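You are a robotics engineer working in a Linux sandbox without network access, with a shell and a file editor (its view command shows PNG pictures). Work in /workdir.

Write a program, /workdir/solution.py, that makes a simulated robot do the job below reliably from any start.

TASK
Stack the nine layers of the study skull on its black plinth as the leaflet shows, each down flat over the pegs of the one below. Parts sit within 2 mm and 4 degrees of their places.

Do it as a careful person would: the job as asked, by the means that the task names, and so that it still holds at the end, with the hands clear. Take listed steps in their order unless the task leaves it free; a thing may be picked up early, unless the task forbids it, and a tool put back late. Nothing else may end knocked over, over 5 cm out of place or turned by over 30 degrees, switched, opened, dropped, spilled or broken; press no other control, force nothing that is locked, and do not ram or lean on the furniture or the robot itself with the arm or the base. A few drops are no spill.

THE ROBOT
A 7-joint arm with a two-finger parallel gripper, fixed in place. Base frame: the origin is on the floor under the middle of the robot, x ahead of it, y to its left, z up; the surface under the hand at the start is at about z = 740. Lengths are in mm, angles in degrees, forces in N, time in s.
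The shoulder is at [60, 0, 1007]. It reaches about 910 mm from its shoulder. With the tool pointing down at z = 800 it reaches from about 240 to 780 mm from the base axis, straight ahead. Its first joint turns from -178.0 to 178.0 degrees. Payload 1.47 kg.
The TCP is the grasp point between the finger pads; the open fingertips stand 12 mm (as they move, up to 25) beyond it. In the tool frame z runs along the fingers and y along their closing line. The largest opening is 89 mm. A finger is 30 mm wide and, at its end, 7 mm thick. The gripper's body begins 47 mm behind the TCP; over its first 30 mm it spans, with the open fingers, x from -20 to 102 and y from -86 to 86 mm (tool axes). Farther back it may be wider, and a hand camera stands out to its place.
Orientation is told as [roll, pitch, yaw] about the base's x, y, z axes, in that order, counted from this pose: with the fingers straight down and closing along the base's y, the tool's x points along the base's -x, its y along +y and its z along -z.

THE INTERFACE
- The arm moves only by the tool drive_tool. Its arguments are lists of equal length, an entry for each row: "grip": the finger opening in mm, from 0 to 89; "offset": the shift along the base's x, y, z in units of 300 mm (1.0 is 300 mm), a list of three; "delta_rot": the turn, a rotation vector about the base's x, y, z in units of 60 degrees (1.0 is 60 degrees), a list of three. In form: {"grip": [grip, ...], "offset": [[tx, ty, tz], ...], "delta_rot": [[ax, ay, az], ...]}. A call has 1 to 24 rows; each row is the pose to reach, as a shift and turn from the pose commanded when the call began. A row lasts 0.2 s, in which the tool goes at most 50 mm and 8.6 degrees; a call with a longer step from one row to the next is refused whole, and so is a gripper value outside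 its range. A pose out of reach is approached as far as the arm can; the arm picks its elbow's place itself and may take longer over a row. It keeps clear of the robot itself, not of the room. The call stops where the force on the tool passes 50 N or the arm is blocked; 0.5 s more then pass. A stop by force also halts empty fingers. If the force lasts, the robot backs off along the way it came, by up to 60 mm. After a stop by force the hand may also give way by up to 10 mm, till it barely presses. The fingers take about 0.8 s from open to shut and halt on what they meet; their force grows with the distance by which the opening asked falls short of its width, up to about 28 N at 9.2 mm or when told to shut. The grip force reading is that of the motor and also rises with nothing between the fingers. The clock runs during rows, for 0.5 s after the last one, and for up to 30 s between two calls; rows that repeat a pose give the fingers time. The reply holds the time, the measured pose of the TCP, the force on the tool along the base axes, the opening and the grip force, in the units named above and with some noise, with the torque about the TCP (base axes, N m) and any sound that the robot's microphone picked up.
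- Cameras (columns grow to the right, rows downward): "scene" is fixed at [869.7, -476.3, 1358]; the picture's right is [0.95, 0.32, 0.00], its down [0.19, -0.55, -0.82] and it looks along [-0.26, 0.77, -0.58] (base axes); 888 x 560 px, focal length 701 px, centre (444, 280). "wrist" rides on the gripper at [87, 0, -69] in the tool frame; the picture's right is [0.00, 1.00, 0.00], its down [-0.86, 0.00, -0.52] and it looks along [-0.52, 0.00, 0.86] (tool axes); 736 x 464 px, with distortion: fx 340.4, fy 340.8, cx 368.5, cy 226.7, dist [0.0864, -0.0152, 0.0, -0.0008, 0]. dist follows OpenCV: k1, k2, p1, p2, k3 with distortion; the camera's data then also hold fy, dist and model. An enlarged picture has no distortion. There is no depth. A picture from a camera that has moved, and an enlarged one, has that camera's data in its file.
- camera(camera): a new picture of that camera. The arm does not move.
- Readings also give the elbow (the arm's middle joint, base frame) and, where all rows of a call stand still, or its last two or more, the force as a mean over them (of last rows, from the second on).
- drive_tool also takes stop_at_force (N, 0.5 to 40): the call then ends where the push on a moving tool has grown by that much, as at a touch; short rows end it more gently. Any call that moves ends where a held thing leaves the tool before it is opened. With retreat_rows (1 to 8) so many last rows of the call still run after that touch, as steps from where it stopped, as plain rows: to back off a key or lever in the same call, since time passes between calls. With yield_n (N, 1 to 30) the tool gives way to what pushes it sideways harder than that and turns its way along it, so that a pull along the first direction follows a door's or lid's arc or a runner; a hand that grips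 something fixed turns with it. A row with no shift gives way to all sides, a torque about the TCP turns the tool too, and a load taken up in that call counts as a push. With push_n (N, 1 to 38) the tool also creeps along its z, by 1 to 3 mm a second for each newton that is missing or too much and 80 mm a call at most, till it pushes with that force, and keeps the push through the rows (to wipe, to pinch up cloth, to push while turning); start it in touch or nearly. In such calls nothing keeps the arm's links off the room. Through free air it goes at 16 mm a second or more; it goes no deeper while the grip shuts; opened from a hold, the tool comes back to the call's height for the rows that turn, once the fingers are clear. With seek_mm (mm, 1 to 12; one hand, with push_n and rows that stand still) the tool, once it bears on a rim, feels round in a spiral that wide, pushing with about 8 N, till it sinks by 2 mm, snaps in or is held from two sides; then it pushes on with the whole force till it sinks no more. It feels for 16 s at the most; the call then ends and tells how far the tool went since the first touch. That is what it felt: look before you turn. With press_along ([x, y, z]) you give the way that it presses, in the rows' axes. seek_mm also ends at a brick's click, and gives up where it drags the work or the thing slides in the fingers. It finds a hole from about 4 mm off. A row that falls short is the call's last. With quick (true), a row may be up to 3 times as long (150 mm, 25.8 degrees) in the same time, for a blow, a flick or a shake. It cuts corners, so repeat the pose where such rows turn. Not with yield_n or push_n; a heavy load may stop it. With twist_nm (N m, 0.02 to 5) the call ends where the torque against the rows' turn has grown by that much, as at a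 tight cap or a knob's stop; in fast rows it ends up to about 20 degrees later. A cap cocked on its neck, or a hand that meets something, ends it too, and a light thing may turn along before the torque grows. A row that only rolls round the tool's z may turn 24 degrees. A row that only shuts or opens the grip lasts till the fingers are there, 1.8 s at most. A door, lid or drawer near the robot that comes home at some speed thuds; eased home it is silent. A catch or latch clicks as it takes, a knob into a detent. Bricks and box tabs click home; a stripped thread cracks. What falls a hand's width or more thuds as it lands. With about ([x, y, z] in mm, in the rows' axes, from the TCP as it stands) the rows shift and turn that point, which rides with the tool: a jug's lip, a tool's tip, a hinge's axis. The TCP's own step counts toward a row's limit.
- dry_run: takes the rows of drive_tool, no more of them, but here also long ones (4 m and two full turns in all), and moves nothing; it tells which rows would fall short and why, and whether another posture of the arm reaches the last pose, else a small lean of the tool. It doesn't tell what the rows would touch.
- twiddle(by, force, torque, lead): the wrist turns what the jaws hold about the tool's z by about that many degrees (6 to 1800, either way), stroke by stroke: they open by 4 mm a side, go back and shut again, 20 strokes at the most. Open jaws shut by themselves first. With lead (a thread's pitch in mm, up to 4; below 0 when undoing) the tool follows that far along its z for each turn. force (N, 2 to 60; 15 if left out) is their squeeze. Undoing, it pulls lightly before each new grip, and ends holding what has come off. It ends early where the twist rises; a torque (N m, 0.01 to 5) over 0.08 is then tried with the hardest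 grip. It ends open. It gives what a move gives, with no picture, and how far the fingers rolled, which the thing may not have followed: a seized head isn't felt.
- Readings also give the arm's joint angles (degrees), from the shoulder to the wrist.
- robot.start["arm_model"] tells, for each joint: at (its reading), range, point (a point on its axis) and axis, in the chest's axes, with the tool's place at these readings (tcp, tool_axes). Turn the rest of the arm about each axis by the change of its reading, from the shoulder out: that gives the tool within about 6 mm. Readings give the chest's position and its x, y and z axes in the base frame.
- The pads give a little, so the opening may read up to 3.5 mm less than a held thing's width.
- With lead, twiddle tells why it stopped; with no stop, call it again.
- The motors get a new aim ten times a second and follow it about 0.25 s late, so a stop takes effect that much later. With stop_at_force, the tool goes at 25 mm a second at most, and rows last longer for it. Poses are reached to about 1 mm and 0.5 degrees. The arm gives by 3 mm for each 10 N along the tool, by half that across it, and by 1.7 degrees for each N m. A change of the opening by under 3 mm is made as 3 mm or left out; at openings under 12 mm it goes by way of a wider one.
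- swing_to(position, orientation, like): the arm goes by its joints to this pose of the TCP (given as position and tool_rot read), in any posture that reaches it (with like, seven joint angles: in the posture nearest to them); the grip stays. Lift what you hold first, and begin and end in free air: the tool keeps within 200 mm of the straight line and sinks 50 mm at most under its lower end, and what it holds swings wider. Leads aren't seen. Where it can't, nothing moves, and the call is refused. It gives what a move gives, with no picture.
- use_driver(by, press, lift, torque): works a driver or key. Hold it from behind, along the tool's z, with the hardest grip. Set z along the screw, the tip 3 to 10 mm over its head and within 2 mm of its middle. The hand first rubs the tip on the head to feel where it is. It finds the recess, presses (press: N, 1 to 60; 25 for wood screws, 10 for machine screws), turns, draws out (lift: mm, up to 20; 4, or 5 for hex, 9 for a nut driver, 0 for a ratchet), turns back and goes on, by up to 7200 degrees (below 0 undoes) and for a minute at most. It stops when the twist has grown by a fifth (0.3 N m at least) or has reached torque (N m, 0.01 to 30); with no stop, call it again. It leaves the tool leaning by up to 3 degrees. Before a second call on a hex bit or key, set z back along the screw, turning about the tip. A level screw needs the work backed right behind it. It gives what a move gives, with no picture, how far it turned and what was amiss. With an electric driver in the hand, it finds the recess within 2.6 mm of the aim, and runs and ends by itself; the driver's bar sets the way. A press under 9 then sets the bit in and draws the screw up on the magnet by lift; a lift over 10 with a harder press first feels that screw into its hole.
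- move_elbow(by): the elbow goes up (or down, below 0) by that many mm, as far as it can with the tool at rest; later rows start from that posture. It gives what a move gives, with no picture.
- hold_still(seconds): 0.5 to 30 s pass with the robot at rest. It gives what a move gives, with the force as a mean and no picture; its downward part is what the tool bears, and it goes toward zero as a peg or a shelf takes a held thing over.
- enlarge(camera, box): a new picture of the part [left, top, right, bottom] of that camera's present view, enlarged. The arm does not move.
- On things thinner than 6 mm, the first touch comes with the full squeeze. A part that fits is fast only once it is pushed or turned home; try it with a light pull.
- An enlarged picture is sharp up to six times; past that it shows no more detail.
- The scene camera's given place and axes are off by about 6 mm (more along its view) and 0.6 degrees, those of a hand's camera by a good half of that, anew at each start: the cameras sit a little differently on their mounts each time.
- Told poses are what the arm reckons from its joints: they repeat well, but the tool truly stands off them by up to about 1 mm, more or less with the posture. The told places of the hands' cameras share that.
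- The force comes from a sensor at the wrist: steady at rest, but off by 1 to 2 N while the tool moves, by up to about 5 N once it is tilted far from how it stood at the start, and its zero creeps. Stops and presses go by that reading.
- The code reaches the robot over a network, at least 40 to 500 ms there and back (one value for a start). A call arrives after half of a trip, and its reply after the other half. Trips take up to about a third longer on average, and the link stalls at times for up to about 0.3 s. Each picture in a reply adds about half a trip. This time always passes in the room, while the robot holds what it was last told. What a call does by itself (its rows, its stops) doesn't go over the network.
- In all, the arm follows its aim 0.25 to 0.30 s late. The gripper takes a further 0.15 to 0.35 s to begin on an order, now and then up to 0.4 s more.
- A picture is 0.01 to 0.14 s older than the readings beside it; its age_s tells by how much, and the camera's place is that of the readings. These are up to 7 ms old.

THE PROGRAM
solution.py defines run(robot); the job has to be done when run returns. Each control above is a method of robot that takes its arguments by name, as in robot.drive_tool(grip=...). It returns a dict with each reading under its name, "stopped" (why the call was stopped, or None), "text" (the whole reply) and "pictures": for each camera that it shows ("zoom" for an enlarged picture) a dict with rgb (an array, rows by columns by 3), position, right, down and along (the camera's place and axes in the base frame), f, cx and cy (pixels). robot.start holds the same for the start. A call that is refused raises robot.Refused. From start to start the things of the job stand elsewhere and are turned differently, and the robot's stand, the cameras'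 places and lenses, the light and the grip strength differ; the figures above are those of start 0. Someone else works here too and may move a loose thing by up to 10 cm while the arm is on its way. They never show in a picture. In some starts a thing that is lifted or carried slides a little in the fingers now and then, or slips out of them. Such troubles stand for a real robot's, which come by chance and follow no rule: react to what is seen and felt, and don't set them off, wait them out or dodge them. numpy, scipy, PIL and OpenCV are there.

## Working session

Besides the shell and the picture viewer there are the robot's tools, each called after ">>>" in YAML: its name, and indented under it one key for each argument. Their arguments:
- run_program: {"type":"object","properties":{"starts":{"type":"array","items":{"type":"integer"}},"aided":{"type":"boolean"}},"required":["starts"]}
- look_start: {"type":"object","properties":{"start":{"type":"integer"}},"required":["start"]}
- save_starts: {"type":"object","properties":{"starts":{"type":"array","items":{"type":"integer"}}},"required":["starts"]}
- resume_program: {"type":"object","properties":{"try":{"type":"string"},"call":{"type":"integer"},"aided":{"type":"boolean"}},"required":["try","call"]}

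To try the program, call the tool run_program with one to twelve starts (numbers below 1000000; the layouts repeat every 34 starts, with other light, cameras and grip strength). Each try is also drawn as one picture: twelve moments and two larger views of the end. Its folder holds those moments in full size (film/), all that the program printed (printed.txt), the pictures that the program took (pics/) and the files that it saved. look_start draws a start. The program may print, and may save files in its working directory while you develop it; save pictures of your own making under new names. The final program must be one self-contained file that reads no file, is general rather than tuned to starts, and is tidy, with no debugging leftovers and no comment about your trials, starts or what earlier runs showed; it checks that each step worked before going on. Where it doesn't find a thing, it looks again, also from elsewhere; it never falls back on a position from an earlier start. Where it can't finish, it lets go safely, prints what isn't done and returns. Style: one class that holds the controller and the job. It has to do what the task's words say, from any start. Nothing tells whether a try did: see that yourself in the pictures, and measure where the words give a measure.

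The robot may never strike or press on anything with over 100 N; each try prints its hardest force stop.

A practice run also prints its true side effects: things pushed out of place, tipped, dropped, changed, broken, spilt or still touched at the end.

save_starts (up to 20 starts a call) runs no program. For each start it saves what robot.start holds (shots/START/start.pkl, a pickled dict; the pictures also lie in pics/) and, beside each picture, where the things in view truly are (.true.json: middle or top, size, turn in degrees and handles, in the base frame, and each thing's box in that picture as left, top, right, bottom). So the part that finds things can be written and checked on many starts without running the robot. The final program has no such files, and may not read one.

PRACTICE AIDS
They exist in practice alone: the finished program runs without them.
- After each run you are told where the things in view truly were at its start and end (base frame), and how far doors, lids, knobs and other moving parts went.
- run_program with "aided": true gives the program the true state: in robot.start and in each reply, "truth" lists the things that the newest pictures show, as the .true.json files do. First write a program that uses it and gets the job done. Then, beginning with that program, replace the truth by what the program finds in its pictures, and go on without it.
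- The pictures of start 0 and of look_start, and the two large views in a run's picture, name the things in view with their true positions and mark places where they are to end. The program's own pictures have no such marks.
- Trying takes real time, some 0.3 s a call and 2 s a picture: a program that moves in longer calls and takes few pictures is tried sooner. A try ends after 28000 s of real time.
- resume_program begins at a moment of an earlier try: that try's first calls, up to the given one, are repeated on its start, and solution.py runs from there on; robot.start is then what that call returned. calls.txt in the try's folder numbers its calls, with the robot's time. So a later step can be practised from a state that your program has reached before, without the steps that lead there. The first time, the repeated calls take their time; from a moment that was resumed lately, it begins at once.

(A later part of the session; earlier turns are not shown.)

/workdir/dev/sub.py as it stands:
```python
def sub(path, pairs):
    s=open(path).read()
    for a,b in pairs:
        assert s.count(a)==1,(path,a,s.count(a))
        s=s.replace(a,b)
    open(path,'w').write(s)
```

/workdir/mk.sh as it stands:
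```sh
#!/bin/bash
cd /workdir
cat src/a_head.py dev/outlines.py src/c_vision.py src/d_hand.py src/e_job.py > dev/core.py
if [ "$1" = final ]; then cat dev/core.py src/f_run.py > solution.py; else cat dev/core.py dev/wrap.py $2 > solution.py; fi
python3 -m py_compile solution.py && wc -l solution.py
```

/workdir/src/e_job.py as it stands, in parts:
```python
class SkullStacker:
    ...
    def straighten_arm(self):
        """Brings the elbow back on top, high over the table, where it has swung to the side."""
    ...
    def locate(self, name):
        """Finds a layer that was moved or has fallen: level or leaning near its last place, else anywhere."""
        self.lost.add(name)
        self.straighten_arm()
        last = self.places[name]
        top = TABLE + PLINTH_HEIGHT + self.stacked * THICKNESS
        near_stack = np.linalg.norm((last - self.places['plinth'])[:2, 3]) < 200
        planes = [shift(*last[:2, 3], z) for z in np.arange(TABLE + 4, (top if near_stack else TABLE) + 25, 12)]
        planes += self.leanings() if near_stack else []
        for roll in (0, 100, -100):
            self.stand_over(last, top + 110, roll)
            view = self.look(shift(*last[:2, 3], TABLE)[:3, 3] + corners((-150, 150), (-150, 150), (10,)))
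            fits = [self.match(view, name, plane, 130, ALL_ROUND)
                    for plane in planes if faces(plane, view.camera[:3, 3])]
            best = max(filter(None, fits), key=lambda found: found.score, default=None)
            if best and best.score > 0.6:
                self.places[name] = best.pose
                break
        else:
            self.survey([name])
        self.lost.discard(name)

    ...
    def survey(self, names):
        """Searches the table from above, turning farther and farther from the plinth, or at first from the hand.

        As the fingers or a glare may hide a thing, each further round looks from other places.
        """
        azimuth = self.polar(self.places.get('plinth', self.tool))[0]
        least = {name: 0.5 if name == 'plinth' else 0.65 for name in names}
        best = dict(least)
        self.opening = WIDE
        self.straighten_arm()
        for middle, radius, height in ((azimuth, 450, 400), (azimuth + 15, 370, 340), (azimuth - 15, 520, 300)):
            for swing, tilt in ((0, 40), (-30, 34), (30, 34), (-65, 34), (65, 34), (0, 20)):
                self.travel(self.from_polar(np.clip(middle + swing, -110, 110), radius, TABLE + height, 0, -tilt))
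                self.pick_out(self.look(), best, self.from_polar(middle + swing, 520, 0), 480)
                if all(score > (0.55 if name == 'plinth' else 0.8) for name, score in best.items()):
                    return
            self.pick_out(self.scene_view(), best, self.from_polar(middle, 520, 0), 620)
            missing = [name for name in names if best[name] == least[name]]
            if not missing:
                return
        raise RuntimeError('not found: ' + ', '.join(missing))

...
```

>>> run_program:
  starts: [312,290,304]
  aided: true

```text
start 312: the program ran to its end; ended at 117 s after 52 calls; force stops 0; side effects: none; picture: runs/077_start312/film.png
truly, at the start (base frame, mm): skull plinth middle [469.0, -123.0, 751.0], turned -93.0 degrees; chin layer middle [392.0, -261.0, 757.0], turned -90.0 degrees; lower teeth layer middle [585.0, 82.0, 757.0], turned 149.0 degrees; upper teeth layer middle [592.0, -402.0, 757.0], turned 2.0 degrees; cheek layer middle [568.0, -261.0, 757.0], turned -90.0 degrees; eye layer middle [393.0, 67.0, 757.0], turned -65.0 degrees; brow layer middle [388.0, -379.0, 757.0], turned -90.0 degrees; forehead layer middle [593.0, 265.0, 757.0], turned 108.0 degrees; dome layer middle [352.0, 213.0, 756.0], turned -88.0 degrees; crown layer middle [356.0, 307.0, 754.0], turned 130.0 degrees; skull board middle [475.0, 157.0, 744.0], turned -88.0 degrees
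truly, at the end (base frame, mm): skull plinth middle [469.0, -123.0, 751.0], turned -93.0 degrees; chin layer middle [392.0, -261.0, 757.0], turned -90.0 degrees; lower teeth layer middle [585.0, 82.0, 757.0], turned 149.0 degrees; upper teeth layer middle [592.0, -402.0, 757.0], turned 2.0 degrees; cheek layer middle [568.0, -261.0, 757.0], turned -90.0 degrees; eye layer middle [393.0, 67.0, 757.0], turned -65.0 degrees; brow layer middle [388.0, -379.0, 757.0], turned -90.0 degrees; forehead layer middle [593.0, 265.0, 757.0], turned 108.0 degrees; dome layer middle [352.0, 213.0, 756.0], turned -88.0 degrees; layer board middle [480.0, -320.0, 744.0], turned -90.0 degrees; skull leaflet middle [827.0, -56.0, 873.0], turned -96.0 degrees
not found: crown
0.39- L335 q-9 | 0.30- L403 q-18 | 0.34- L347 q2 | 0.30- L622 q-28 | 0.56+ L492 q13 | 0.60+ L331 q-11 | 0.86+ L331 q-11 | 0.69+ L374 q-5 | 0.30- L386 q-11 | 1.00+ L413 q3 | 0.38- L511 q-31 | 0.91+ L567 q-4 | 0.89+ L367 q-22 | 0.84+ L367 q-22 | 0.30- L247 q-43 | 0.30- L433 q-54 | 0.31- L224 q-35 | 0.30- L700 q-61 | 1.00+ L320 q-20 | 0.33- L246 q-52 | 0.33- L246 q-52

start 290: the program ran to its end; ended at 123 s after 50 calls; force stops 0; side effects: none; picture: runs/077_start290/film.png
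truly, at the start (base frame, mm): skull plinth middle [401.0, 495.0, 751.0], turned -47.0 degrees; chin layer middle [471.0, 298.0, 757.0], turned -47.0 degrees; lower teeth layer middle [301.0, 641.0, 757.0], turned -45.0 degrees; upper teeth layer middle [710.0, 334.0, 757.0], turned -131.0 degrees; cheek layer middle [600.0, 419.0, 757.0], turned -47.0 degrees; eye layer middle [199.0, 521.0, 757.0], turned 81.0 degrees; brow layer middle [583.0, 229.0, 757.0], turned 41.0 degrees; forehead layer middle [237.0, 744.0, 757.0], turned -45.0 degrees; dome layer middle [8.0, 647.0, 752.0], turned -25.0 degrees; crown layer middle [88.0, 743.0, 754.0], turned -142.0 degrees; layer board middle [576.0, 315.0, 744.0], turned -47.0 degrees
truly, at the end (base frame, mm): skull plinth middle [401.0, 495.0, 751.0], turned -47.0 degrees; chin layer middle [471.0, 298.0, 757.0], turned -47.0 degrees; lower teeth layer middle [301.0, 641.0, 757.0], turned -45.0 degrees; upper teeth layer middle [710.0, 334.0, 757.0], turned -131.0 degrees; cheek layer middle [600.0, 419.0, 757.0], turned -47.0 degrees; eye layer middle [199.0, 521.0, 757.0], turned 81.0 degrees; brow layer middle [583.0, 229.0, 757.0], turned 41.0 degrees; forehead layer middle [237.0, 744.0, 757.0], turned -45.0 degrees; dome layer middle [8.0, 647.0, 752.0], turned -25.0 degrees; crown layer middle [88.0, 743.0, 754.0], turned -142.0 degrees; layer board middle [576.0, 315.0, 744.0], turned -47.0 degrees
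not found: crown
0.86+ L451 q23 | 0.34- L466 q16 | 0.93+ L510 q33 | 0.46- L657 q4 | 0.89+ L634 q16 | 0.89+ L446 q-4 | 0.91+ L446 q-4 | 0.86+ L500 q2 | 0.35- L488 q-5 | 0.37- L588 q8 | 0.41- L564 q-12 | 0.30- L633 q11 | 0.36- L498 q0 | 0.91+ L498 q0 | 0.30- L340 q-9 | 0.33- L454 q-23 | 0.94+ L361 q3 | 0.30- L721 q-36 | 0.89+ L528 q17 | 0.30- L334 q-12 | 0.90+ L334 q-12

start 304: the program ran to its end; ended at 131 s after 52 calls; force stops 0; side effects: none; picture: runs/077_start304/film.png
truly, at the start (base frame, mm): skull plinth middle [507.0, -283.0, 751.0], turned -12.0 degrees; chin layer middle [358.0, -463.0, 757.0], turned -89.0 degrees; lower teeth layer middle [562.0, -83.0, 757.0], turned 106.0 degrees; upper teeth layer middle [597.0, -597.0, 757.0], turned -10.0 degrees; cheek layer middle [534.0, -459.0, 757.0], turned -89.0 degrees; eye layer middle [400.0, -71.0, 757.0], turned -81.0 degrees; brow layer middle [356.0, -580.0, 757.0], turned -89.0 degrees; forehead layer middle [547.0, 105.0, 757.0], turned -88.0 degrees; dome layer middle [299.0, 80.0, 756.0], turned 83.0 degrees; crown layer middle [430.0, 111.0, 759.0], turned 150.0 degrees; skull board middle [429.0, -27.0, 744.0], turned -85.0 degrees; yellow t-shirt middle [532.0, 284.0, 775.0], its own corners (two of the hem, then the upper outer ends) [[507.0, 344.0, 741.0], [554.0, 293.0, 741.0], [520.0, 181.0, 742.0], [492.0, 260.0, 741.0]], the middle of its top edge [511.0, 268.0, 817.0], 17% lying open
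truly, at the end (base frame, mm): skull plinth middle [507.0, -283.0, 751.0], turned -12.0 degrees; chin layer middle [358.0, -463.0, 757.0], turned -89.0 degrees; lower teeth layer middle [562.0, -83.0, 757.0], turned 106.0 degrees; upper teeth layer middle [597.0, -597.0, 757.0], turned -10.0 degrees; cheek layer middle [534.0, -459.0, 757.0], turned -89.0 degrees; eye layer middle [400.0, -71.0, 757.0], turned -81.0 degrees; brow layer middle [356.0, -580.0, 757.0], turned -89.0 degrees; forehead layer middle [547.0, 105.0, 757.0], turned -88.0 degrees; dome layer middle [299.0, 80.0, 756.0], turned 83.0 degrees; crown layer middle [430.0, 111.0, 759.0], turned 150.0 degrees; layer board middle [447.0, -520.0, 744.0], turned -89.0 degrees; skull leaflet middle [781.0, -271.0, 873.0], turned -92.0 degrees
not found: crown
0.40- L326 q-1 | 0.30- L455 q-11 | 0.99+ L297 q9 | 0.38- L676 q-15 | 0.58+ L433 q26 | 0.40- L323 q4 | 0.97+ L323 q4 | 0.46- L335 q3 | 0.34- L398 q-19 | 0.96+ L347 q-5 | 0.40- L560 q-37 | 0.30- L511 q-14 | 0.98+ L331 q-32 | 0.97+ L331 q-32 | 0.30- L286 q-60 | 0.35- L480 q-65 | 0.52- L189 q-56 | 0.41- L734 q-66 | 0.94+ L263 q-48 | 0.30- L283 q-71 | 0.97+ L283 q-71
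```

```bash
cd /workdir && python3 - <<'E'
import sys; sys.path.insert(0,'dev')
from sub import sub
sub('src/e_job.py',[('''        self.straighten_arm()
        for middle, radius, height in ((azimuth, 450, 400), (azimuth + 15, 370, 340), (azimuth - 15, 520, 300)):
''','''        for middle, radius, height in ((azimuth, 450, 400), (azimuth + 15, 370, 340), (azimuth - 15, 520, 300)):
            self.straighten_arm()
''')])
E
./mk.sh final; python3 dev/sheet.py 073_start313 130 250 6
```

```text
1318 solution.py
24
```

View /workdir/a.png

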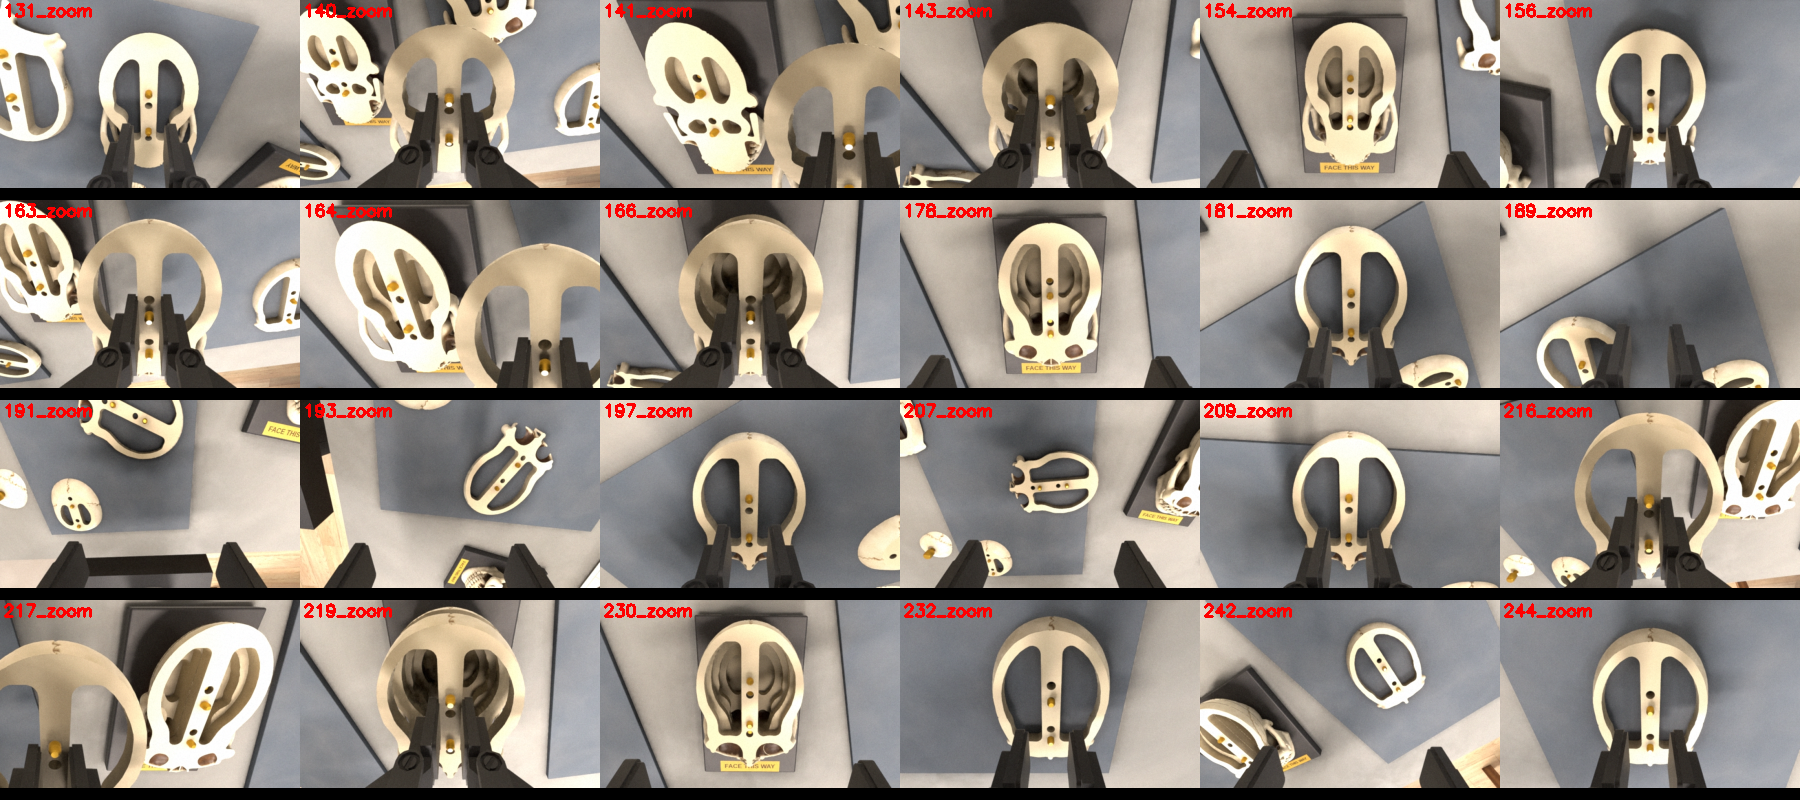

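```bash
cd /workdir && ./mk.sh final; awk 'length>120' solution.py; cp solution.py final_v8.py; cp -r src src_v14
```

```text
1318 solution.py
```

>>> run_program:
  starts: [312,322,323,324,325,326,327,328,329,330,331,332]

```text
start 312: the program ran to its end; ended at 647 s after 303 calls; force stops 0; side effects: none; picture: runs/078_start312/film.png
truly, at the start (base frame, mm): skull plinth middle [469.0, -123.0, 751.0], turned -93.0 degrees; chin layer middle [392.0, -261.0, 757.0], turned -90.0 degrees; lower teeth layer middle [585.0, 82.0, 757.0], turned 149.0 degrees; upper teeth layer middle [592.0, -402.0, 757.0], turned 2.0 degrees; cheek layer middle [568.0, -261.0, 757.0], turned -90.0 degrees; eye layer middle [393.0, 67.0, 757.0], turned -65.0 degrees; brow layer middle [388.0, -379.0, 757.0], turned -90.0 degrees; forehead layer middle [593.0, 265.0, 757.0], turned 108.0 degrees; dome layer middle [352.0, 213.0, 756.0], turned -88.0 degrees; crown layer middle [356.0, 307.0, 754.0], turned 130.0 degrees; skull board middle [475.0, 157.0, 744.0], turned -88.0 degrees
truly, at the end (base frame, mm): skull plinth middle [469.0, -123.0, 751.0], turned -93.0 degrees; chin layer middle [467.0, -123.0, 765.0], turned -93.0 degrees; lower teeth layer middle [475.0, -123.0, 776.0], turned -93.0 degrees; upper teeth layer middle [480.0, -123.0, 787.0], turned -93.0 degrees; cheek layer middle [485.0, -124.0, 799.0], turned -93.0 degrees; eye layer middle [488.0, -123.0, 810.0], turned -93.0 degrees; brow layer middle [487.0, -124.0, 821.0], turned -93.0 degrees; forehead layer middle [490.0, -124.0, 832.0], turned -93.0 degrees; dome layer middle [487.0, -124.0, 842.0], turned -93.0 degrees; crown layer middle [480.0, -124.0, 860.0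], turned -93.0 degrees; layer board middle [480.0, -320.0, 744.0], turned -90.0 degrees; skull board middle [475.0, 157.0, 744.0], turned -88.0 degrees; skull leaflet middle [827.0, -56.0, 873.0], turned -96.0 degrees
All nine layers are stacked.

start 322: the program ran to its end; ended at 601 s after 243 calls; force stops 0; side effects: none; picture: runs/078_start322/film.png
truly, at the start (base frame, mm): skull plinth middle [583.0, 328.0, 751.0], turned -137.0 degrees; chin layer middle [576.0, 62.0, 757.0], turned -49.0 degrees; lower teeth layer middle [475.0, 459.0, 757.0], turned 118.0 degrees; upper teeth layer middle [783.0, 85.0, 757.0], turned -49.0 degrees; cheek layer middle [709.0, 177.0, 757.0], turned -49.0 degrees; eye layer middle [356.0, 210.0, 754.0], turned -61.0 degrees; brow layer middle [658.0, -56.0, 757.0], turned -20.0 degrees; forehead layer middle [361.0, 577.0, 757.0], turned 159.0 degrees; dome layer middle [238.0, 491.0, 755.0], turned -177.0 degrees; crown layer middle [394.0, 352.0, 762.0], turned -27.0 degrees; skull board middle [339.0, 410.0, 744.0], turned -45.0 degrees; skull leaflet middle [711.0, 537.0, 873.0], turned -37.0 degrees; layer board middle [681.0, 75.0, 744.0], turned -49.0 degrees
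truly, at the end (base frame, mm): skull plinth middle [583.0, 328.0, 751.0], turned -137.0 degrees; chin layer middle [582.0, 329.0, 765.0], turned -137.0 degrees; lower teeth layer middle [587.0, 324.0, 776.0], turned -137.0 degrees; upper teeth layer middle [590.0, 320.0, 787.0], turned -137.0 degrees; cheek layer middle [593.0, 316.0, 799.0], turned -137.0 degrees; eye layer middle [596.0, 315.0, 810.0], turned -137.0 degrees; brow layer middle [595.0, 315.0, 821.0], turned -137.0 degrees; forehead layer middle [597.0, 313.0, 832.0], turned -137.0 degrees; dome layer middle [595.0, 315.0, 842.0], turned -137.0 degrees; crown layer middle [590.0, 320.0, 860.0], turned -137.0 degrees; skull leaflet middle [711.0, 537.0, 873.0], turned -37.0 degrees; skull board middle [339.0, 410.0, 744.0], turned -45.0 degrees; layer board middle [681.0, 75.0, 744.0], turned -49.0 degrees
All nine layers are stacked.

start 323: the program ran to its end; ended at 669 s after 289 calls; force stops 0; side effects: none; picture: runs/078_start323/film.png
truly, at the start (base frame, mm): skull plinth middle [436.0, 242.0, 751.0], turned 56.0 degrees; chin layer middle [541.0, 94.0, 757.0], turned -44.0 degrees; lower teeth layer middle [389.0, 497.0, 757.0], turned -39.0 degrees; upper teeth layer middle [771.0, 152.0, 757.0], turned -55.0 degrees; cheek layer middle [663.0, 221.0, 757.0], turned -44.0 degrees; eye layer middle [279.0, 362.0, 757.0], turned -39.0 degrees; brow layer middle [627.0, -31.0, 757.0], turned 126.0 degrees; forehead layer middle [340.0, 643.0, 757.0], turned -32.0 degrees; dome layer middle [166.0, 409.0, 756.0], turned -39.0 degrees; crown layer middle [181.0, 551.0, 759.0], turned 119.0 degrees; layer board middle [644.0, 116.0, 744.0], turned -44.0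 degrees
truly, at the end (base frame, mm): skull plinth middle [436.0, 242.0, 751.0], turned 56.0 degrees; chin layer middle [437.0, 242.0, 765.0], turned 56.0 degrees; lower teeth layer middle [431.0, 246.0, 776.0], turned 56.0 degrees; upper teeth layer middle [427.0, 249.0, 787.0], turned 56.0 degrees; cheek layer middle [423.0, 252.0, 799.0], turned 56.0 degrees; eye layer middle [420.0, 253.0, 810.0], turned 56.0 degrees; brow layer middle [421.0, 253.0, 821.0], turned 56.0 degrees; forehead layer middle [419.0, 255.0, 832.0], turned 56.0 degrees; dome layer middle [421.0, 253.0, 842.0], turned 56.0 degrees; crown layer middle [427.0, 249.0, 860.0], turned 56.0 degrees; layer board middle [644.0, 116.0, 744.0], turned -44.0 degrees; skull board middle [289.0, 467.0, 744.0], turned -39.0 degrees
Trouble: the lower teeth layer has slipped out of the fingers.
Trouble: the eye layer has slipped out of the fingers.
Trouble: the eye layer has slipped out of the fingers.
All nine layers are stacked.

start 324: the program ran to its end; ended at 507 s after 234 calls; force stops 0; side effects: none; picture: runs/078_start324/film.png
truly, at the start (base frame, mm): skull plinth middle [401.0, 495.0, 751.0], turned -47.0 degrees; chin layer middle [471.0, 298.0, 757.0], turned -47.0 degrees; lower teeth layer middle [301.0, 641.0, 757.0], turned -45.0 degrees; upper teeth layer middle [710.0, 334.0, 757.0], turned -131.0 degrees; cheek layer middle [600.0, 419.0, 757.0], turned -47.0 degrees; eye layer middle [199.0, 521.0, 757.0], turned 81.0 degrees; brow layer middle [583.0, 229.0, 757.0], turned 41.0 degrees; forehead layer middle [237.0, 744.0, 757.0], turned -45.0 degrees; dome layer middle [8.0, 647.0, 752.0], turned -25.0 degrees; crown layer middle [88.0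, 743.0, 754.0], turned -142.0 degrees; layer board middle [576.0, 315.0, 744.0], turned -47.0 degrees
truly, at the end (base frame, mm): skull plinth middle [401.0, 495.0, 751.0], turned -47.0 degrees; chin layer middle [400.0, 494.0, 765.0], turned -47.0 degrees; lower teeth layer middle [405.0, 499.0, 776.0], turned -47.0 degrees; upper teeth layer middle [409.0, 503.0, 787.0], turned -47.0 degrees; cheek layer middle [412.0, 506.0, 799.0], turned -47.0 degrees; eye layer middle [414.0, 508.0, 810.0], turned -47.0 degrees; brow layer middle [413.0, 507.0, 821.0], turned -47.0 degrees; forehead layer middle [416.0, 509.0, 832.0], turned -47.0 degrees; dome layer middle [414.0, 508.0, 842.0], turned -47.0 degrees; crown layer middle [408.0, 503.0, 860.0], turned -47.0 degrees; skull leaflet middle [582.0, 740.0, 873.0], turned -45.0 degrees; skull board middle [198.0, 622.0, 744.0], turned -45.0 degrees; layer board middle [576.0, 316.0, 744.0], turned -47.0 degrees
All nine layers are stacked.

start 325: the program ran to its end; ended at 814 s after 322 calls; force stops 0; side effects: none; picture: runs/078_start325/film.png
truly, at the start (base frame, mm): skull plinth middle [626.0, 287.0, 751.0], turned -65.0 degrees; chin layer middle [638.0, 57.0, 757.0], turned -45.0 degrees; lower teeth layer middle [524.0, 448.0, 757.0], turned -30.0 degrees; upper teeth layer middle [877.0, 82.0, 757.0], turned 163.0 degrees; cheek layer middle [763.0, 182.0, 757.0], turned -45.0 degrees; eye layer middle [393.0, 276.0, 757.0], turned 131.0 degrees; brow layer middle [744.0, -33.0, 757.0], turned -150.0 degrees; forehead layer middle [505.0, 592.0, 754.0], turned -46.0 degrees; dome layer middle [268.0, 377.0, 756.0], turned 98.0 degrees; crown layer middle [329.0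, 499.0, 762.0], turned -69.0 degrees
truly, at the end (base frame, mm): skull plinth middle [626.0, 287.0, 751.0], turned -65.0 degrees; chin layer middle [624.0, 286.0, 765.0], turned -65.0 degrees; lower teeth layer middle [631.0, 289.0, 776.0], turned -65.0 degrees; upper teeth layer middle [636.0, 291.0, 787.0], turned -65.0 degrees; cheek layer middle [640.0, 293.0, 799.0], turned -65.0 degrees; eye layer middle [643.0, 295.0, 810.0], turned -65.0 degrees; brow layer middle [642.0, 294.0, 821.0], turned -65.0 degrees; forehead layer middle [645.0, 295.0, 832.0], turned -65.0 degrees; dome layer middle [642.0, 294.0, 842.0], turned -65.0 degrees; crown layer middle [636.0, 291.0, 860.0], turned -65.0 degrees; skull leaflet middle [842.0, 413.0, 873.0], turned -43.0 degrees; skull board middle [397.0, 410.0, 744.0], turned -47.0 degrees; layer board middle [742.0, 78.0, 744.0], turned -45.0 degrees
Trouble: the upper teeth layer has slipped out of the fingers.
Trouble: the eye layer has slipped out of the fingers.
Trouble: the eye layer has slipped out of the fingers.
Trouble: the forehead layer has slipped out of the fingers.
All nine layers are stacked.

start 326: the program ran to its end; ended at 574 s after 247 calls; force stops 0; side effects: none; picture: runs/078_start326/film.png
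truly, at the start (base frame, mm): skull plinth middle [538.0, 255.0, 751.0], turned -40.0 degrees; chin layer middle [580.0, 50.0, 757.0], turned -46.0 degrees; lower teeth layer middle [442.0, 429.0, 757.0], turned -45.0 degrees; upper teeth layer middle [849.0, 124.0, 757.0], turned 149.0 degrees; cheek layer middle [707.0, 172.0, 757.0], turned -46.0 degrees; eye layer middle [333.0, 315.0, 757.0], turned 20.0 degrees; brow layer middle [659.0, -38.0, 757.0], turned -46.0 degrees; forehead layer middle [339.0, 585.0, 756.0], turned -126.0 degrees; dome layer middle [201.0, 396.0, 756.0], turned -140.0 degrees; crown layer middle [243.0, 507.0, 759.0], turned 87.0 degrees; layer board middle [685.0, 68.0, 744.0], turned -46.0 degrees
truly, at the end (base frame, mm): skull plinth middle [538.0, 255.0, 751.0], turned -40.0 degrees; chin layer middle [537.0, 253.0, 765.0], turned -40.0 degrees; lower teeth layer middle [542.0, 259.0, 776.0], turned -40.0 degrees; upper teeth layer middle [545.0, 263.0, 787.0], turned -40.0 degrees; cheek layer middle [548.0, 266.0, 799.0], turned -40.0 degrees; eye layer middle [550.0, 269.0, 810.0], turned -40.0 degrees; brow layer middle [550.0, 268.0, 821.0], turned -40.0 degrees; forehead layer middle [552.0, 270.0, 832.0], turned -40.0 degrees; dome layer middle [549.0, 268.0, 842.0], turned -40.0 degrees; crown layer middle [545.0, 263.0, 860.0], turned -40.0 degrees; skull leaflet middle [697.0, 505.0, 873.0], turned -49.0 degrees; layer board middle [685.0, 68.0, 744.0], turned -46.0 degrees; skull board middle [339.0, 410.0, 744.0], turned -45.0 degrees
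Trouble: the lower teeth layer has slipped out of the fingers.
All nine layers are stacked.

start 327: the program ran to its end; ended at 658 s after 292 calls; force stops 0; side effects: none; picture: runs/078_start327/film.png
truly, at the start (base frame, mm): skull plinth middle [593.0, 344.0, 751.0], turned 134.0 degrees; chin layer middle [611.0, 91.0, 757.0], turned -42.0 degrees; lower teeth layer middle [494.0, 485.0, 757.0], turned -64.0 degrees; upper teeth layer middle [867.0, 163.0, 757.0], turned 176.0 degrees; cheek layer middle [729.0, 221.0, 757.0], turned -42.0 degrees; eye layer middle [365.0, 338.0, 757.0], turned -49.0 degrees; brow layer middle [743.0, 47.0, 757.0], turned 48.0 degrees; forehead layer middle [424.0, 610.0, 757.0], turned 76.0 degrees; dome layer middle [262.0, 404.0, 756.0], turned -49.0 degrees; crown layer middle [238.0, 532.0, 754.0], turned -133.0 degrees; skull board middle [392.0, 440.0, 744.0], turned -49.0 degrees; yellow t-shirt middle [211.0, 754.0, 775.0], its own corners (two of the hem, then the upper outer ends) [[151.0, 778.0, 741.0], [220.0, 776.0, 741.0], [275.0, 672.0, 742.0], [200.0, 708.0, 741.0]], the middle of its top edge [207.0, 728.0, 817.0], 17% lying open
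truly, at the end (base frame, mm): skull plinth middle [593.0, 344.0, 751.0], turned 134.0 degrees; chin layer middle [594.0, 345.0, 765.0], turned 134.0 degrees; lower teeth layer middle [588.0, 339.0, 776.0], turned 134.0 degrees; upper teeth layer middle [585.0, 336.0, 787.0], turned 134.0 degrees; cheek layer middle [581.0, 333.0, 799.0], turned 134.0 degrees; eye layer middle [579.0, 330.0, 810.0], turned 134.0 degrees; brow layer middle [580.0, 331.0, 821.0], turned 134.0 degrees; forehead layer middle [577.0, 329.0, 832.0], turned 134.0 degrees; dome layer middle [580.0, 331.0, 842.0], turned 134.0 degrees; crown layer middle [585.0, 336.0, 860.0], turned 134.0 degrees; skull board middle [392.0, 440.0, 744.0], turned -49.0 degrees; skull leaflet middle [817.0, 511.0, 873.0], turned -49.0 degrees; layer board middle [714.0, 116.0, 744.0], turned -42.0 degrees
All nine layers are stacked.

start 328: the program ran to its end; ended at 725 s after 308 calls; force stops 0; side effects: none; picture: runs/078_start328/film.png
truly, at the start (base frame, mm): skull plinth middle [533.0, -241.0, 751.0], turned 69.0 degrees; chin layer middle [416.0, -431.0, 757.0], turned -86.0 degrees; lower teeth layer middle [571.0, -42.0, 757.0], turned -89.0 degrees; upper teeth layer middle [595.0, -537.0, 757.0], turned -86.0 degrees; cheek layer middle [591.0, -419.0, 757.0], turned -86.0 degrees; eye layer middle [397.0, -46.0, 757.0], turned -89.0 degrees; brow layer middle [420.0, -549.0, 757.0], turned -86.0 degrees; forehead layer middle [672.0, 89.0, 755.0], turned 102.0 degrees; dome layer middle [350.0, 86.0, 756.0], turned 83.0 degrees; crown layer middle [489.0, 164.0, 754.0], turned 54.0 degrees; skull board middle [484.0, 15.0, 744.0], turned -89.0 degrees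; yellow t-shirt middle [582.0, 334.0, 775.0], its own corners (two of the hem, then the upper outer ends) [[557.0, 394.0, 741.0], [604.0, 343.0, 741.0], [570.0, 231.0, 742.0], [542.0, 310.0, 741.0]], the middle of its top edge [561.0, 319.0, 817.0], 17% lying open
truly, at the end (base frame, mm): skull plinth middle [533.0, -241.0, 751.0], turned 69.0 degrees; chin layer middle [534.0, -242.0, 765.0], turned 70.0 degrees; lower teeth layer middle [527.0, -239.0, 776.0], turned 70.0 degrees; upper teeth layer middle [522.0, -238.0, 787.0], turned 70.0 degrees; cheek layer middle [518.0, -236.0, 799.0], turned 69.0 degrees; eye layer middle [515.0, -235.0, 810.0], turned 69.0 degrees; brow layer middle [516.0, -235.0, 821.0], turned 70.0 degrees; forehead layer middle [513.0, -234.0, 832.0], turned 70.0 degrees; dome layer middle [516.0, -235.0, 842.0], turned 70.0 degrees; crown layer middle [522.0, -238.0, 860.0], turned 70.0 degrees; skull leaflet middle [826.0, -253.0, 873.0], turned -86.0 degrees; layer board middle [508.0, -484.0, 744.0], turned -86.0 degrees; skull board middle [484.0, 15.0, 744.0], turned -89.0 degrees
All nine layers are stacked.

start 329: the program ran to its end; ended at 662 s after 298 calls; force stops 0; side effects: none; picture: runs/078_start329/film.png
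truly, at the start (base frame, mm): skull plinth middle [491.0, -131.0, 751.0], turned -96.0 degrees; chin layer middle [392.0, -306.0, 757.0], turned -93.0 degrees; lower teeth layer middle [590.0, 20.0, 757.0], turned -122.0 degrees; upper teeth layer middle [590.0, -467.0, 757.0], turned 129.0 degrees; cheek layer middle [640.0, -315.0, 757.0], turned -82.0 degrees; eye layer middle [374.0, 37.0, 757.0], turned 121.0 degrees; brow layer middle [400.0, -454.0, 757.0], turned 78.0 degrees; forehead layer middle [633.0, 170.0, 757.0], turned 112.0 degrees; crown layer middle [402.0, 255.0, 754.0], turned -82.0 degrees; layer board middle [477.0, -369.0, 744.0], turned -93.0 degrees
truly, at the end (base frame, mm): skull plinth middle [491.0, -131.0, 751.0], turned -96.0 degrees; chin layer middle [489.0, -130.0, 765.0], turned -95.0 degrees; lower teeth layer middle [496.0, -131.0, 776.0], turned -95.0 degrees; upper teeth layer middle [501.0, -132.0, 787.0], turned -95.0 degrees; cheek layer middle [506.0, -132.0, 799.0], turned -95.0 degrees; eye layer middle [509.0, -132.0, 810.0], turned -95.0 degrees; brow layer middle [508.0, -132.0, 821.0], turned -95.0 degrees; forehead layer middle [511.0, -133.0, 832.0], turned -96.0 degrees; dome layer middle [508.0, -133.0, 842.0], turned -96.0 degrees; crown layer middle [502.0, -132.0, 860.0], turned -95.0 degrees; skull board middle [480.0, 100.0, 744.0], turned -90.0 degrees; layer board middle [477.0, -369.0, 744.0], turned -93.0 degrees; skull leaflet middle [843.0, -138.0, 873.0], turned -85.0 degrees
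Trouble: the chin layer has slipped out of the fingers.
Trouble: the forehead layer has slipped out of the fingers.
Trouble: the forehead layer has slipped out of the fingers.
All nine layers are stacked.

start 330: the program ran to its end; ended at 550 s after 254 calls; force stops 0; side effects: none; picture: runs/078_start330/film.png
truly, at the start (base frame, mm): skull plinth middle [618.0, 262.0, 751.0], turned -52.0 degrees; chin layer middle [629.0, 48.0, 757.0], turned 46.0 degrees; lower teeth layer middle [565.0, 474.0, 757.0], turned -62.0 degrees; upper teeth layer middle [865.0, 85.0, 757.0], turned 119.0 degrees; cheek layer middle [766.0, 181.0, 757.0], turned -44.0 degrees; eye layer middle [438.0, 301.0, 757.0], turned -52.0 degrees; brow layer middle [727.0, -31.0, 757.0], turned -44.0 degrees; forehead layer middle [439.0, 606.0, 757.0], turned -105.0 degrees; dome layer middle [230.0, 442.0, 754.0], turned -87.0 degrees; crown layer middle [376.0, 467.0, 762.0], turned -49.0 degrees
truly, at the end (base frame, mm): skull plinth middle [618.0, 262.0, 751.0], turned -52.0 degrees; chin layer middle [616.0, 261.0, 765.0], turned -52.0 degrees; lower teeth layer middle [623.0, 267.0, 776.0], turned -52.0 degrees; upper teeth layer middle [627.0, 270.0, 787.0], turned -52.0 degrees; cheek layer middle [631.0, 273.0, 799.0], turned -52.0 degrees; eye layer middle [633.0, 275.0, 810.0], turned -52.0 degrees; brow layer middle [632.0, 274.0, 821.0], turned -52.0 degrees; forehead layer middle [634.0, 276.0, 832.0], turned -52.0 degrees; dome layer middle [632.0, 273.0, 842.0], turned -52.0 degrees; crown layer middle [627.0, 269.0, 860.0], turned -52.0 degrees; layer board middle [748.0, 76.0, 744.0], turned -44.0 degrees; skull leaflet middle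 [818.0, 499.0, 873.0], turned -44.0 degrees; skull board middle [420.0, 427.0, 744.0], turned -49.0 degrees
All nine layers are stacked.

start 331: the program ran to its end; ended at 533 s after 266 calls; force stops 0; side effects: none; picture: runs/078_start331/film.png
truly, at the start (base frame, mm): skull plinth middle [547.0, 351.0, 751.0], turned -39.0 degrees; chin layer middle [547.0, 101.0, 757.0], turned -42.0 degrees; lower teeth layer middle [420.0, 485.0, 757.0], turned -46.0 degrees; upper teeth layer middle [750.0, 150.0, 757.0], turned -42.0 degrees; cheek layer middle [694.0, 251.0, 757.0], turned -46.0 degrees; eye layer middle [305.0, 349.0, 757.0], turned -179.0 degrees; brow layer middle [653.0, 23.0, 757.0], turned -105.0 degrees; forehead layer middle [404.0, 660.0, 755.0], turned -5.0 degrees; dome layer middle [143.0, 464.0, 756.0], turned 157.0 degrees; crown layer middle [276.0, 549.0, 762.0], turned -63.0 degrees; layer board middle [650.0, 127.0, 744.0], turned -42.0 degrees; skull board middle [317.0, 468.0, 744.0], turned -46.0 degrees
truly, at the end (base frame, mm): skull plinth middle [547.0, 351.0, 751.0], turned -39.0 degrees; chin layer middle [545.0, 350.0, 765.0], turned -39.0 degrees; lower teeth layer middle [550.0, 356.0, 776.0], turned -39.0 degrees; upper teeth layer middle [553.0, 360.0, 787.0], turned -39.0 degrees; cheek layer middle [556.0, 363.0, 799.0], turned -39.0 degrees; eye layer middle [558.0, 366.0, 810.0], turned -39.0 degrees; brow layer middle [557.0, 365.0, 821.0], turned -39.0 degrees; forehead layer middle [560.0, 367.0, 832.0], turned -39.0 degrees; dome layer middle [557.0, 365.0, 842.0], turned -39.0 degrees; crown layer middle [553.0, 359.0, 860.0], turned -39.0 degrees; skull leaflet middle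 [723.0, 531.0, 873.0], turned -54.0 degrees; layer board middle [649.0, 127.0, 744.0], turned -42.0 degrees; skull board middle [317.0, 468.0, 744.0], turned -46.0 degrees
Trouble: the chin layer has slipped out of the fingers.
Trouble: the brow layer has slipped out of the fingers.
All nine layers are stacked.

start 332: the program ran to its end; ended at 542 s after 243 calls; force stops 0; side effects: none; picture: runs/078_start332/film.png
truly, at the start (base frame, mm): skull plinth middle [533.0, -147.0, 751.0], turned -93.0 degrees; chin layer middle [392.0, -311.0, 757.0], turned -90.0 degrees; lower teeth layer middle [588.0, 55.0, 757.0], turned -98.0 degrees; upper teeth layer middle [640.0, -459.0, 757.0], turned 174.0 degrees; cheek layer middle [615.0, -317.0, 757.0], turned -92.0 degrees; eye layer middle [409.0, 26.0, 757.0], turned -98.0 degrees; brow layer middle [374.0, -450.0, 757.0], turned 163.0 degrees; forehead layer middle [667.0, 224.0, 757.0], turned -153.0 degrees; dome layer middle [348.0, 247.0, 756.0], turned 80.0 degrees; crown layer middle [523.0, 210.0, 762.0], turned -165.0 degrees; layer board middle [480.0, -370.0, 744.0], turned -90.0 degrees
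truly, at the end (base frame, mm): skull plinth middle [533.0, -147.0, 751.0], turned -93.0 degrees; chin layer middle [531.0, -147.0, 765.0], turned -92.0 degrees; lower teeth layer middle [539.0, -148.0, 776.0], turned -92.0 degrees; upper teeth layer middle [544.0, -148.0, 787.0], turned -92.0 degrees; cheek layer middle [549.0, -148.0, 799.0], turned -92.0 degrees; eye layer middle [552.0, -148.0, 810.0], turned -92.0 degrees; brow layer middle [551.0, -148.0, 821.0], turned -92.0 degrees; forehead layer middle [554.0, -149.0, 832.0], turned -92.0 degrees; dome layer middle [551.0, -148.0, 842.0], turned -92.0 degrees; crown layer middle [544.0, -148.0, 860.0], turned -92.0 degrees; skull leaflet middle [840.0, -146.0, 873.0], turned -83.0 degrees; layer board middle [480.0, -370.0, 744.0], turned -90.0 degrees; skull board middle [512.0, 126.0, 744.0], turned -98.0 degrees
Trouble: the upper teeth layer has slipped out of the fingers.
Trouble: the eye layer has slipped out of the fingers.
All nine layers are stacked.
```

```bash
cd /workdir && cmp solution.py final_v8.py && echo same; python3 -m py_compile solution.py && echo compiles; cat dev/chk.py | head -40; python3 dev/chk.py <<E
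312: 469 -123 -93;467 -123 -93;475 -123 -93;480 -123 -93;485 -124 -93;488 -123 -93;487 -124 -93;490 -124 -93;487 -124 -93;480 -124 -93
322: 583 328 -137;582 329 -137;587 324 -137;590 320 -137;593 316 -137;596 315 -137;595 315 -137;597 313 -137;595 315 -137;590 320 -137
323: 436 242 56;437 242 56;431 246 56;427 249 56;423 252 56;420 253 56;421 253 56;419 255 56;421 253 56;427 249 56
324: 401 495 -47;400 494 -47;405 499 -47;409 503 -47;412 506 -47;414 508 -47;413 507 -47;416 509 -47;414 508 -47;408 503 -47
325: 626 287 -65;624 286 -65;631 289 -65;636 291 -65;640 293 -65;643 295 -65;642 294 -65;645 295 -65;642 294 -65;636 291 -65
326: 538 255 -40;537 253 -40;542 259 -40;545 263 -40;548 266 -40;550 269 -40;550 268 -40;552 270 -40;549 268 -40;545 263 -40
327: 593 344 134;594 345 134;588 339 134;585 336 134;581 333 134;579 330 134;580 331 134;577 329 134;580 331 134;585 336 134
328: 533 -241 69;534 -242 70;527 -239 70;522 -238 70;518 -236 69;515 -235 69;516 -235 70;513 -234 70;516 -235 70;522 -238 70
329: 491 -131 -96;489 -130 -95;496 -131 -95;501 -132 -95;506 -132 -95;509 -132 -95;508 -132 -95;511 -133 -96;508 -133 -96;502 -132 -95
330: 618 262 -52;616 261 -52;623 267 -52;627 270 -52;631 273 -52;633 275 -52;632 274 -52;634 276 -52;632 273 -52;627 269 -52
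331: 547 351 -39;545 350 -39;550 356 -39;553 360 -39;556 363 -39;558 366 -39;557 365 -39;560 367 -39;557 365 -39;553 359 -39
332: 533 -147 -93;531 -147 -92;539 -148 -92;544 -148 -92;549 -148 -92;552 -148 -92;551 -148 -92;554 -149 -92;551 -148 -92;544 -148 -92
E
grep -nE "open\(|truth|pickle|imwrite|np\.save|np\.load" solution.py; grep -c "^class " solution.py; grep -n "^class " solution.py
```

```text
same
compiles
import sys, numpy as np
C=np.array(((8.65,0),(11.6,.1),(-4.3,.1),(2.05,0),(-11.9,-.25),(0,-.3),(-14.35,0),(.15,.2),(-4.2,.3)))
EXP=[complex(x-7-11*(i%2),y) for i,(x,y) in enumerate(C)]
for line in sys.stdin:
    if not line.strip(): continue
    s,rest=line.split(':'); parts=[p.split() for p in rest.split(';')]
    px,py,pa=map(float,parts[0]); a=np.radians(pa-90); out=[]; ang=[]
    for e,p in zip(EXP,parts[1:]):
        if not p: out.append(np.nan); continue
        x,y,t=map(float,p); out.append(abs(complex(x-px,y-py)-e*np.exp(1j*a))); ang.append(abs((t-pa+180)%360-180))
    print(s,np.round(out,1),'max',round(np.nanmax(out),1),'deg',max(ang))
312 [0.4 0.6 0.7 0.2 0.7 0.4 0.3 0.2 0.2] max 0.7 deg 0.0
322 [0.2 0.8 0.7 0.9 0.7 0.5 0.8 0.2 0.6] max 0.9 deg 0.0
323 [1.  0.4 0.7 1.1 0.7 1.2 1.3 0.9 0.5] max 1.3 deg 0.0
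324 [0.2 0.8 0.5 0.7 0.7 1.1 0.8 1.  1.5] max 1.5 deg 0.0
325 [0.6 1.  0.7 0.9 0.2 0.9 1.1 0.4 0.5] max 1.1 deg 0.0
326 [0.7 0.9 0.7 1.2 0.6 1.2 1.4 0.8 0.6] max 1.4 deg 0.0
327 [0.2 0.7 0.3 0.5 0.9 0.4 0.7 0.7 0.5] max 0.9 deg 0.0
328 [0.7 0.4 1.2 0.7 0.6 0.2 0.7 0.7 1.4] max 1.4 deg 1.0
329 [0.9 1.6 1.3 1.1 1.1 1.1 1.3 0.7 0.5] max 1.6 deg 1.0
330 [0.7 1.1 1.1 1.3 1.2 0.7 1.2 0.3 0.3] max 1.3 deg 0.0
331 [1.  1.1 1.2 1.1 0.7 1.1 0.7 1.4 1.4] max 1.4 deg 0.0
332 [0.4 0.7 0.4 0.2 0.3 0.4 0.9 0.2 0.2] max 0.9 deg 1.0
1
531:class SkullStacker:
```

View /workdir/runs/078_start332/film.png

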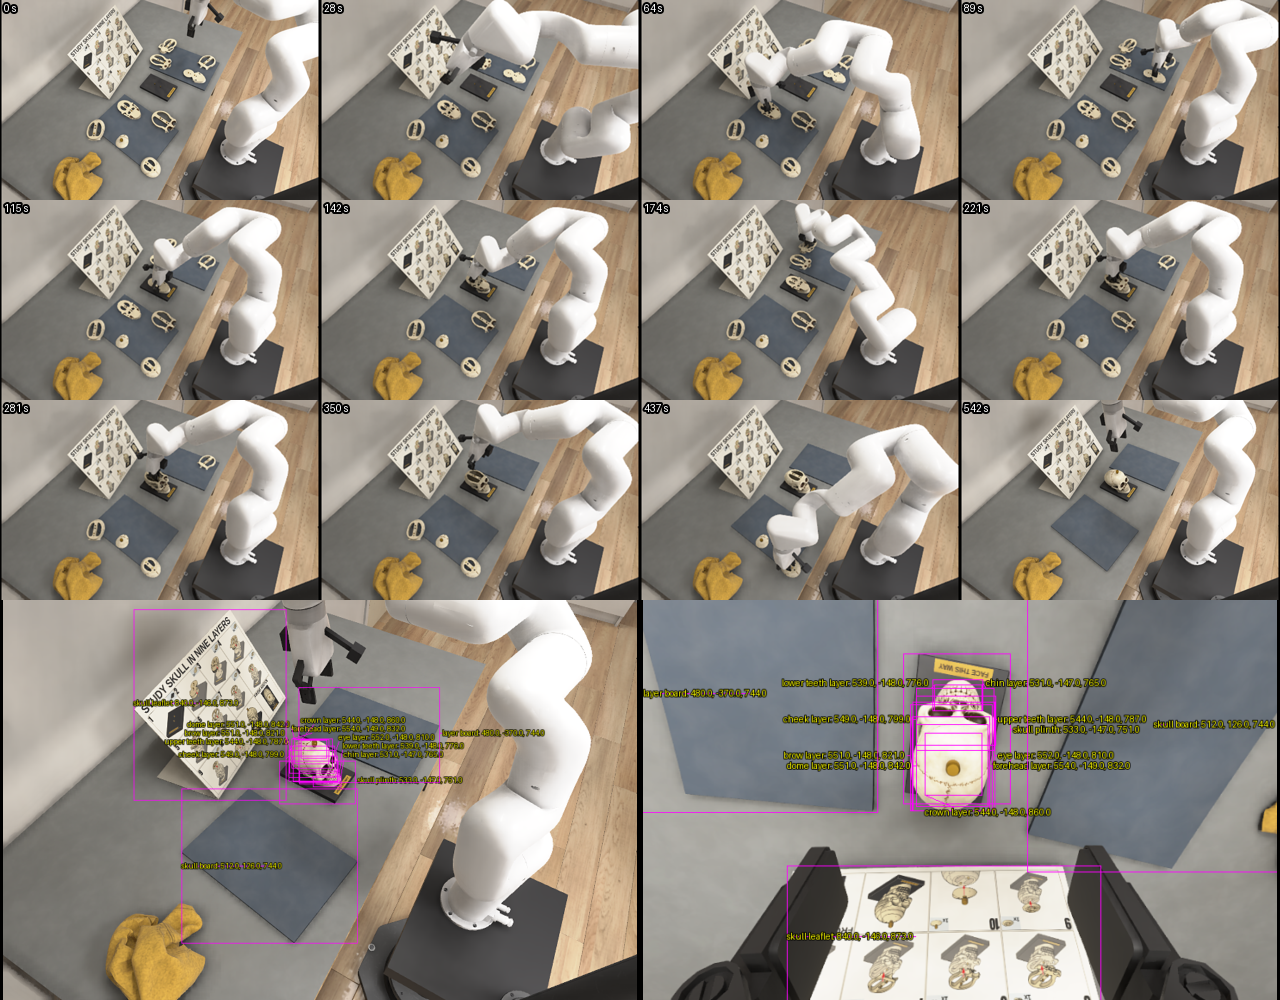

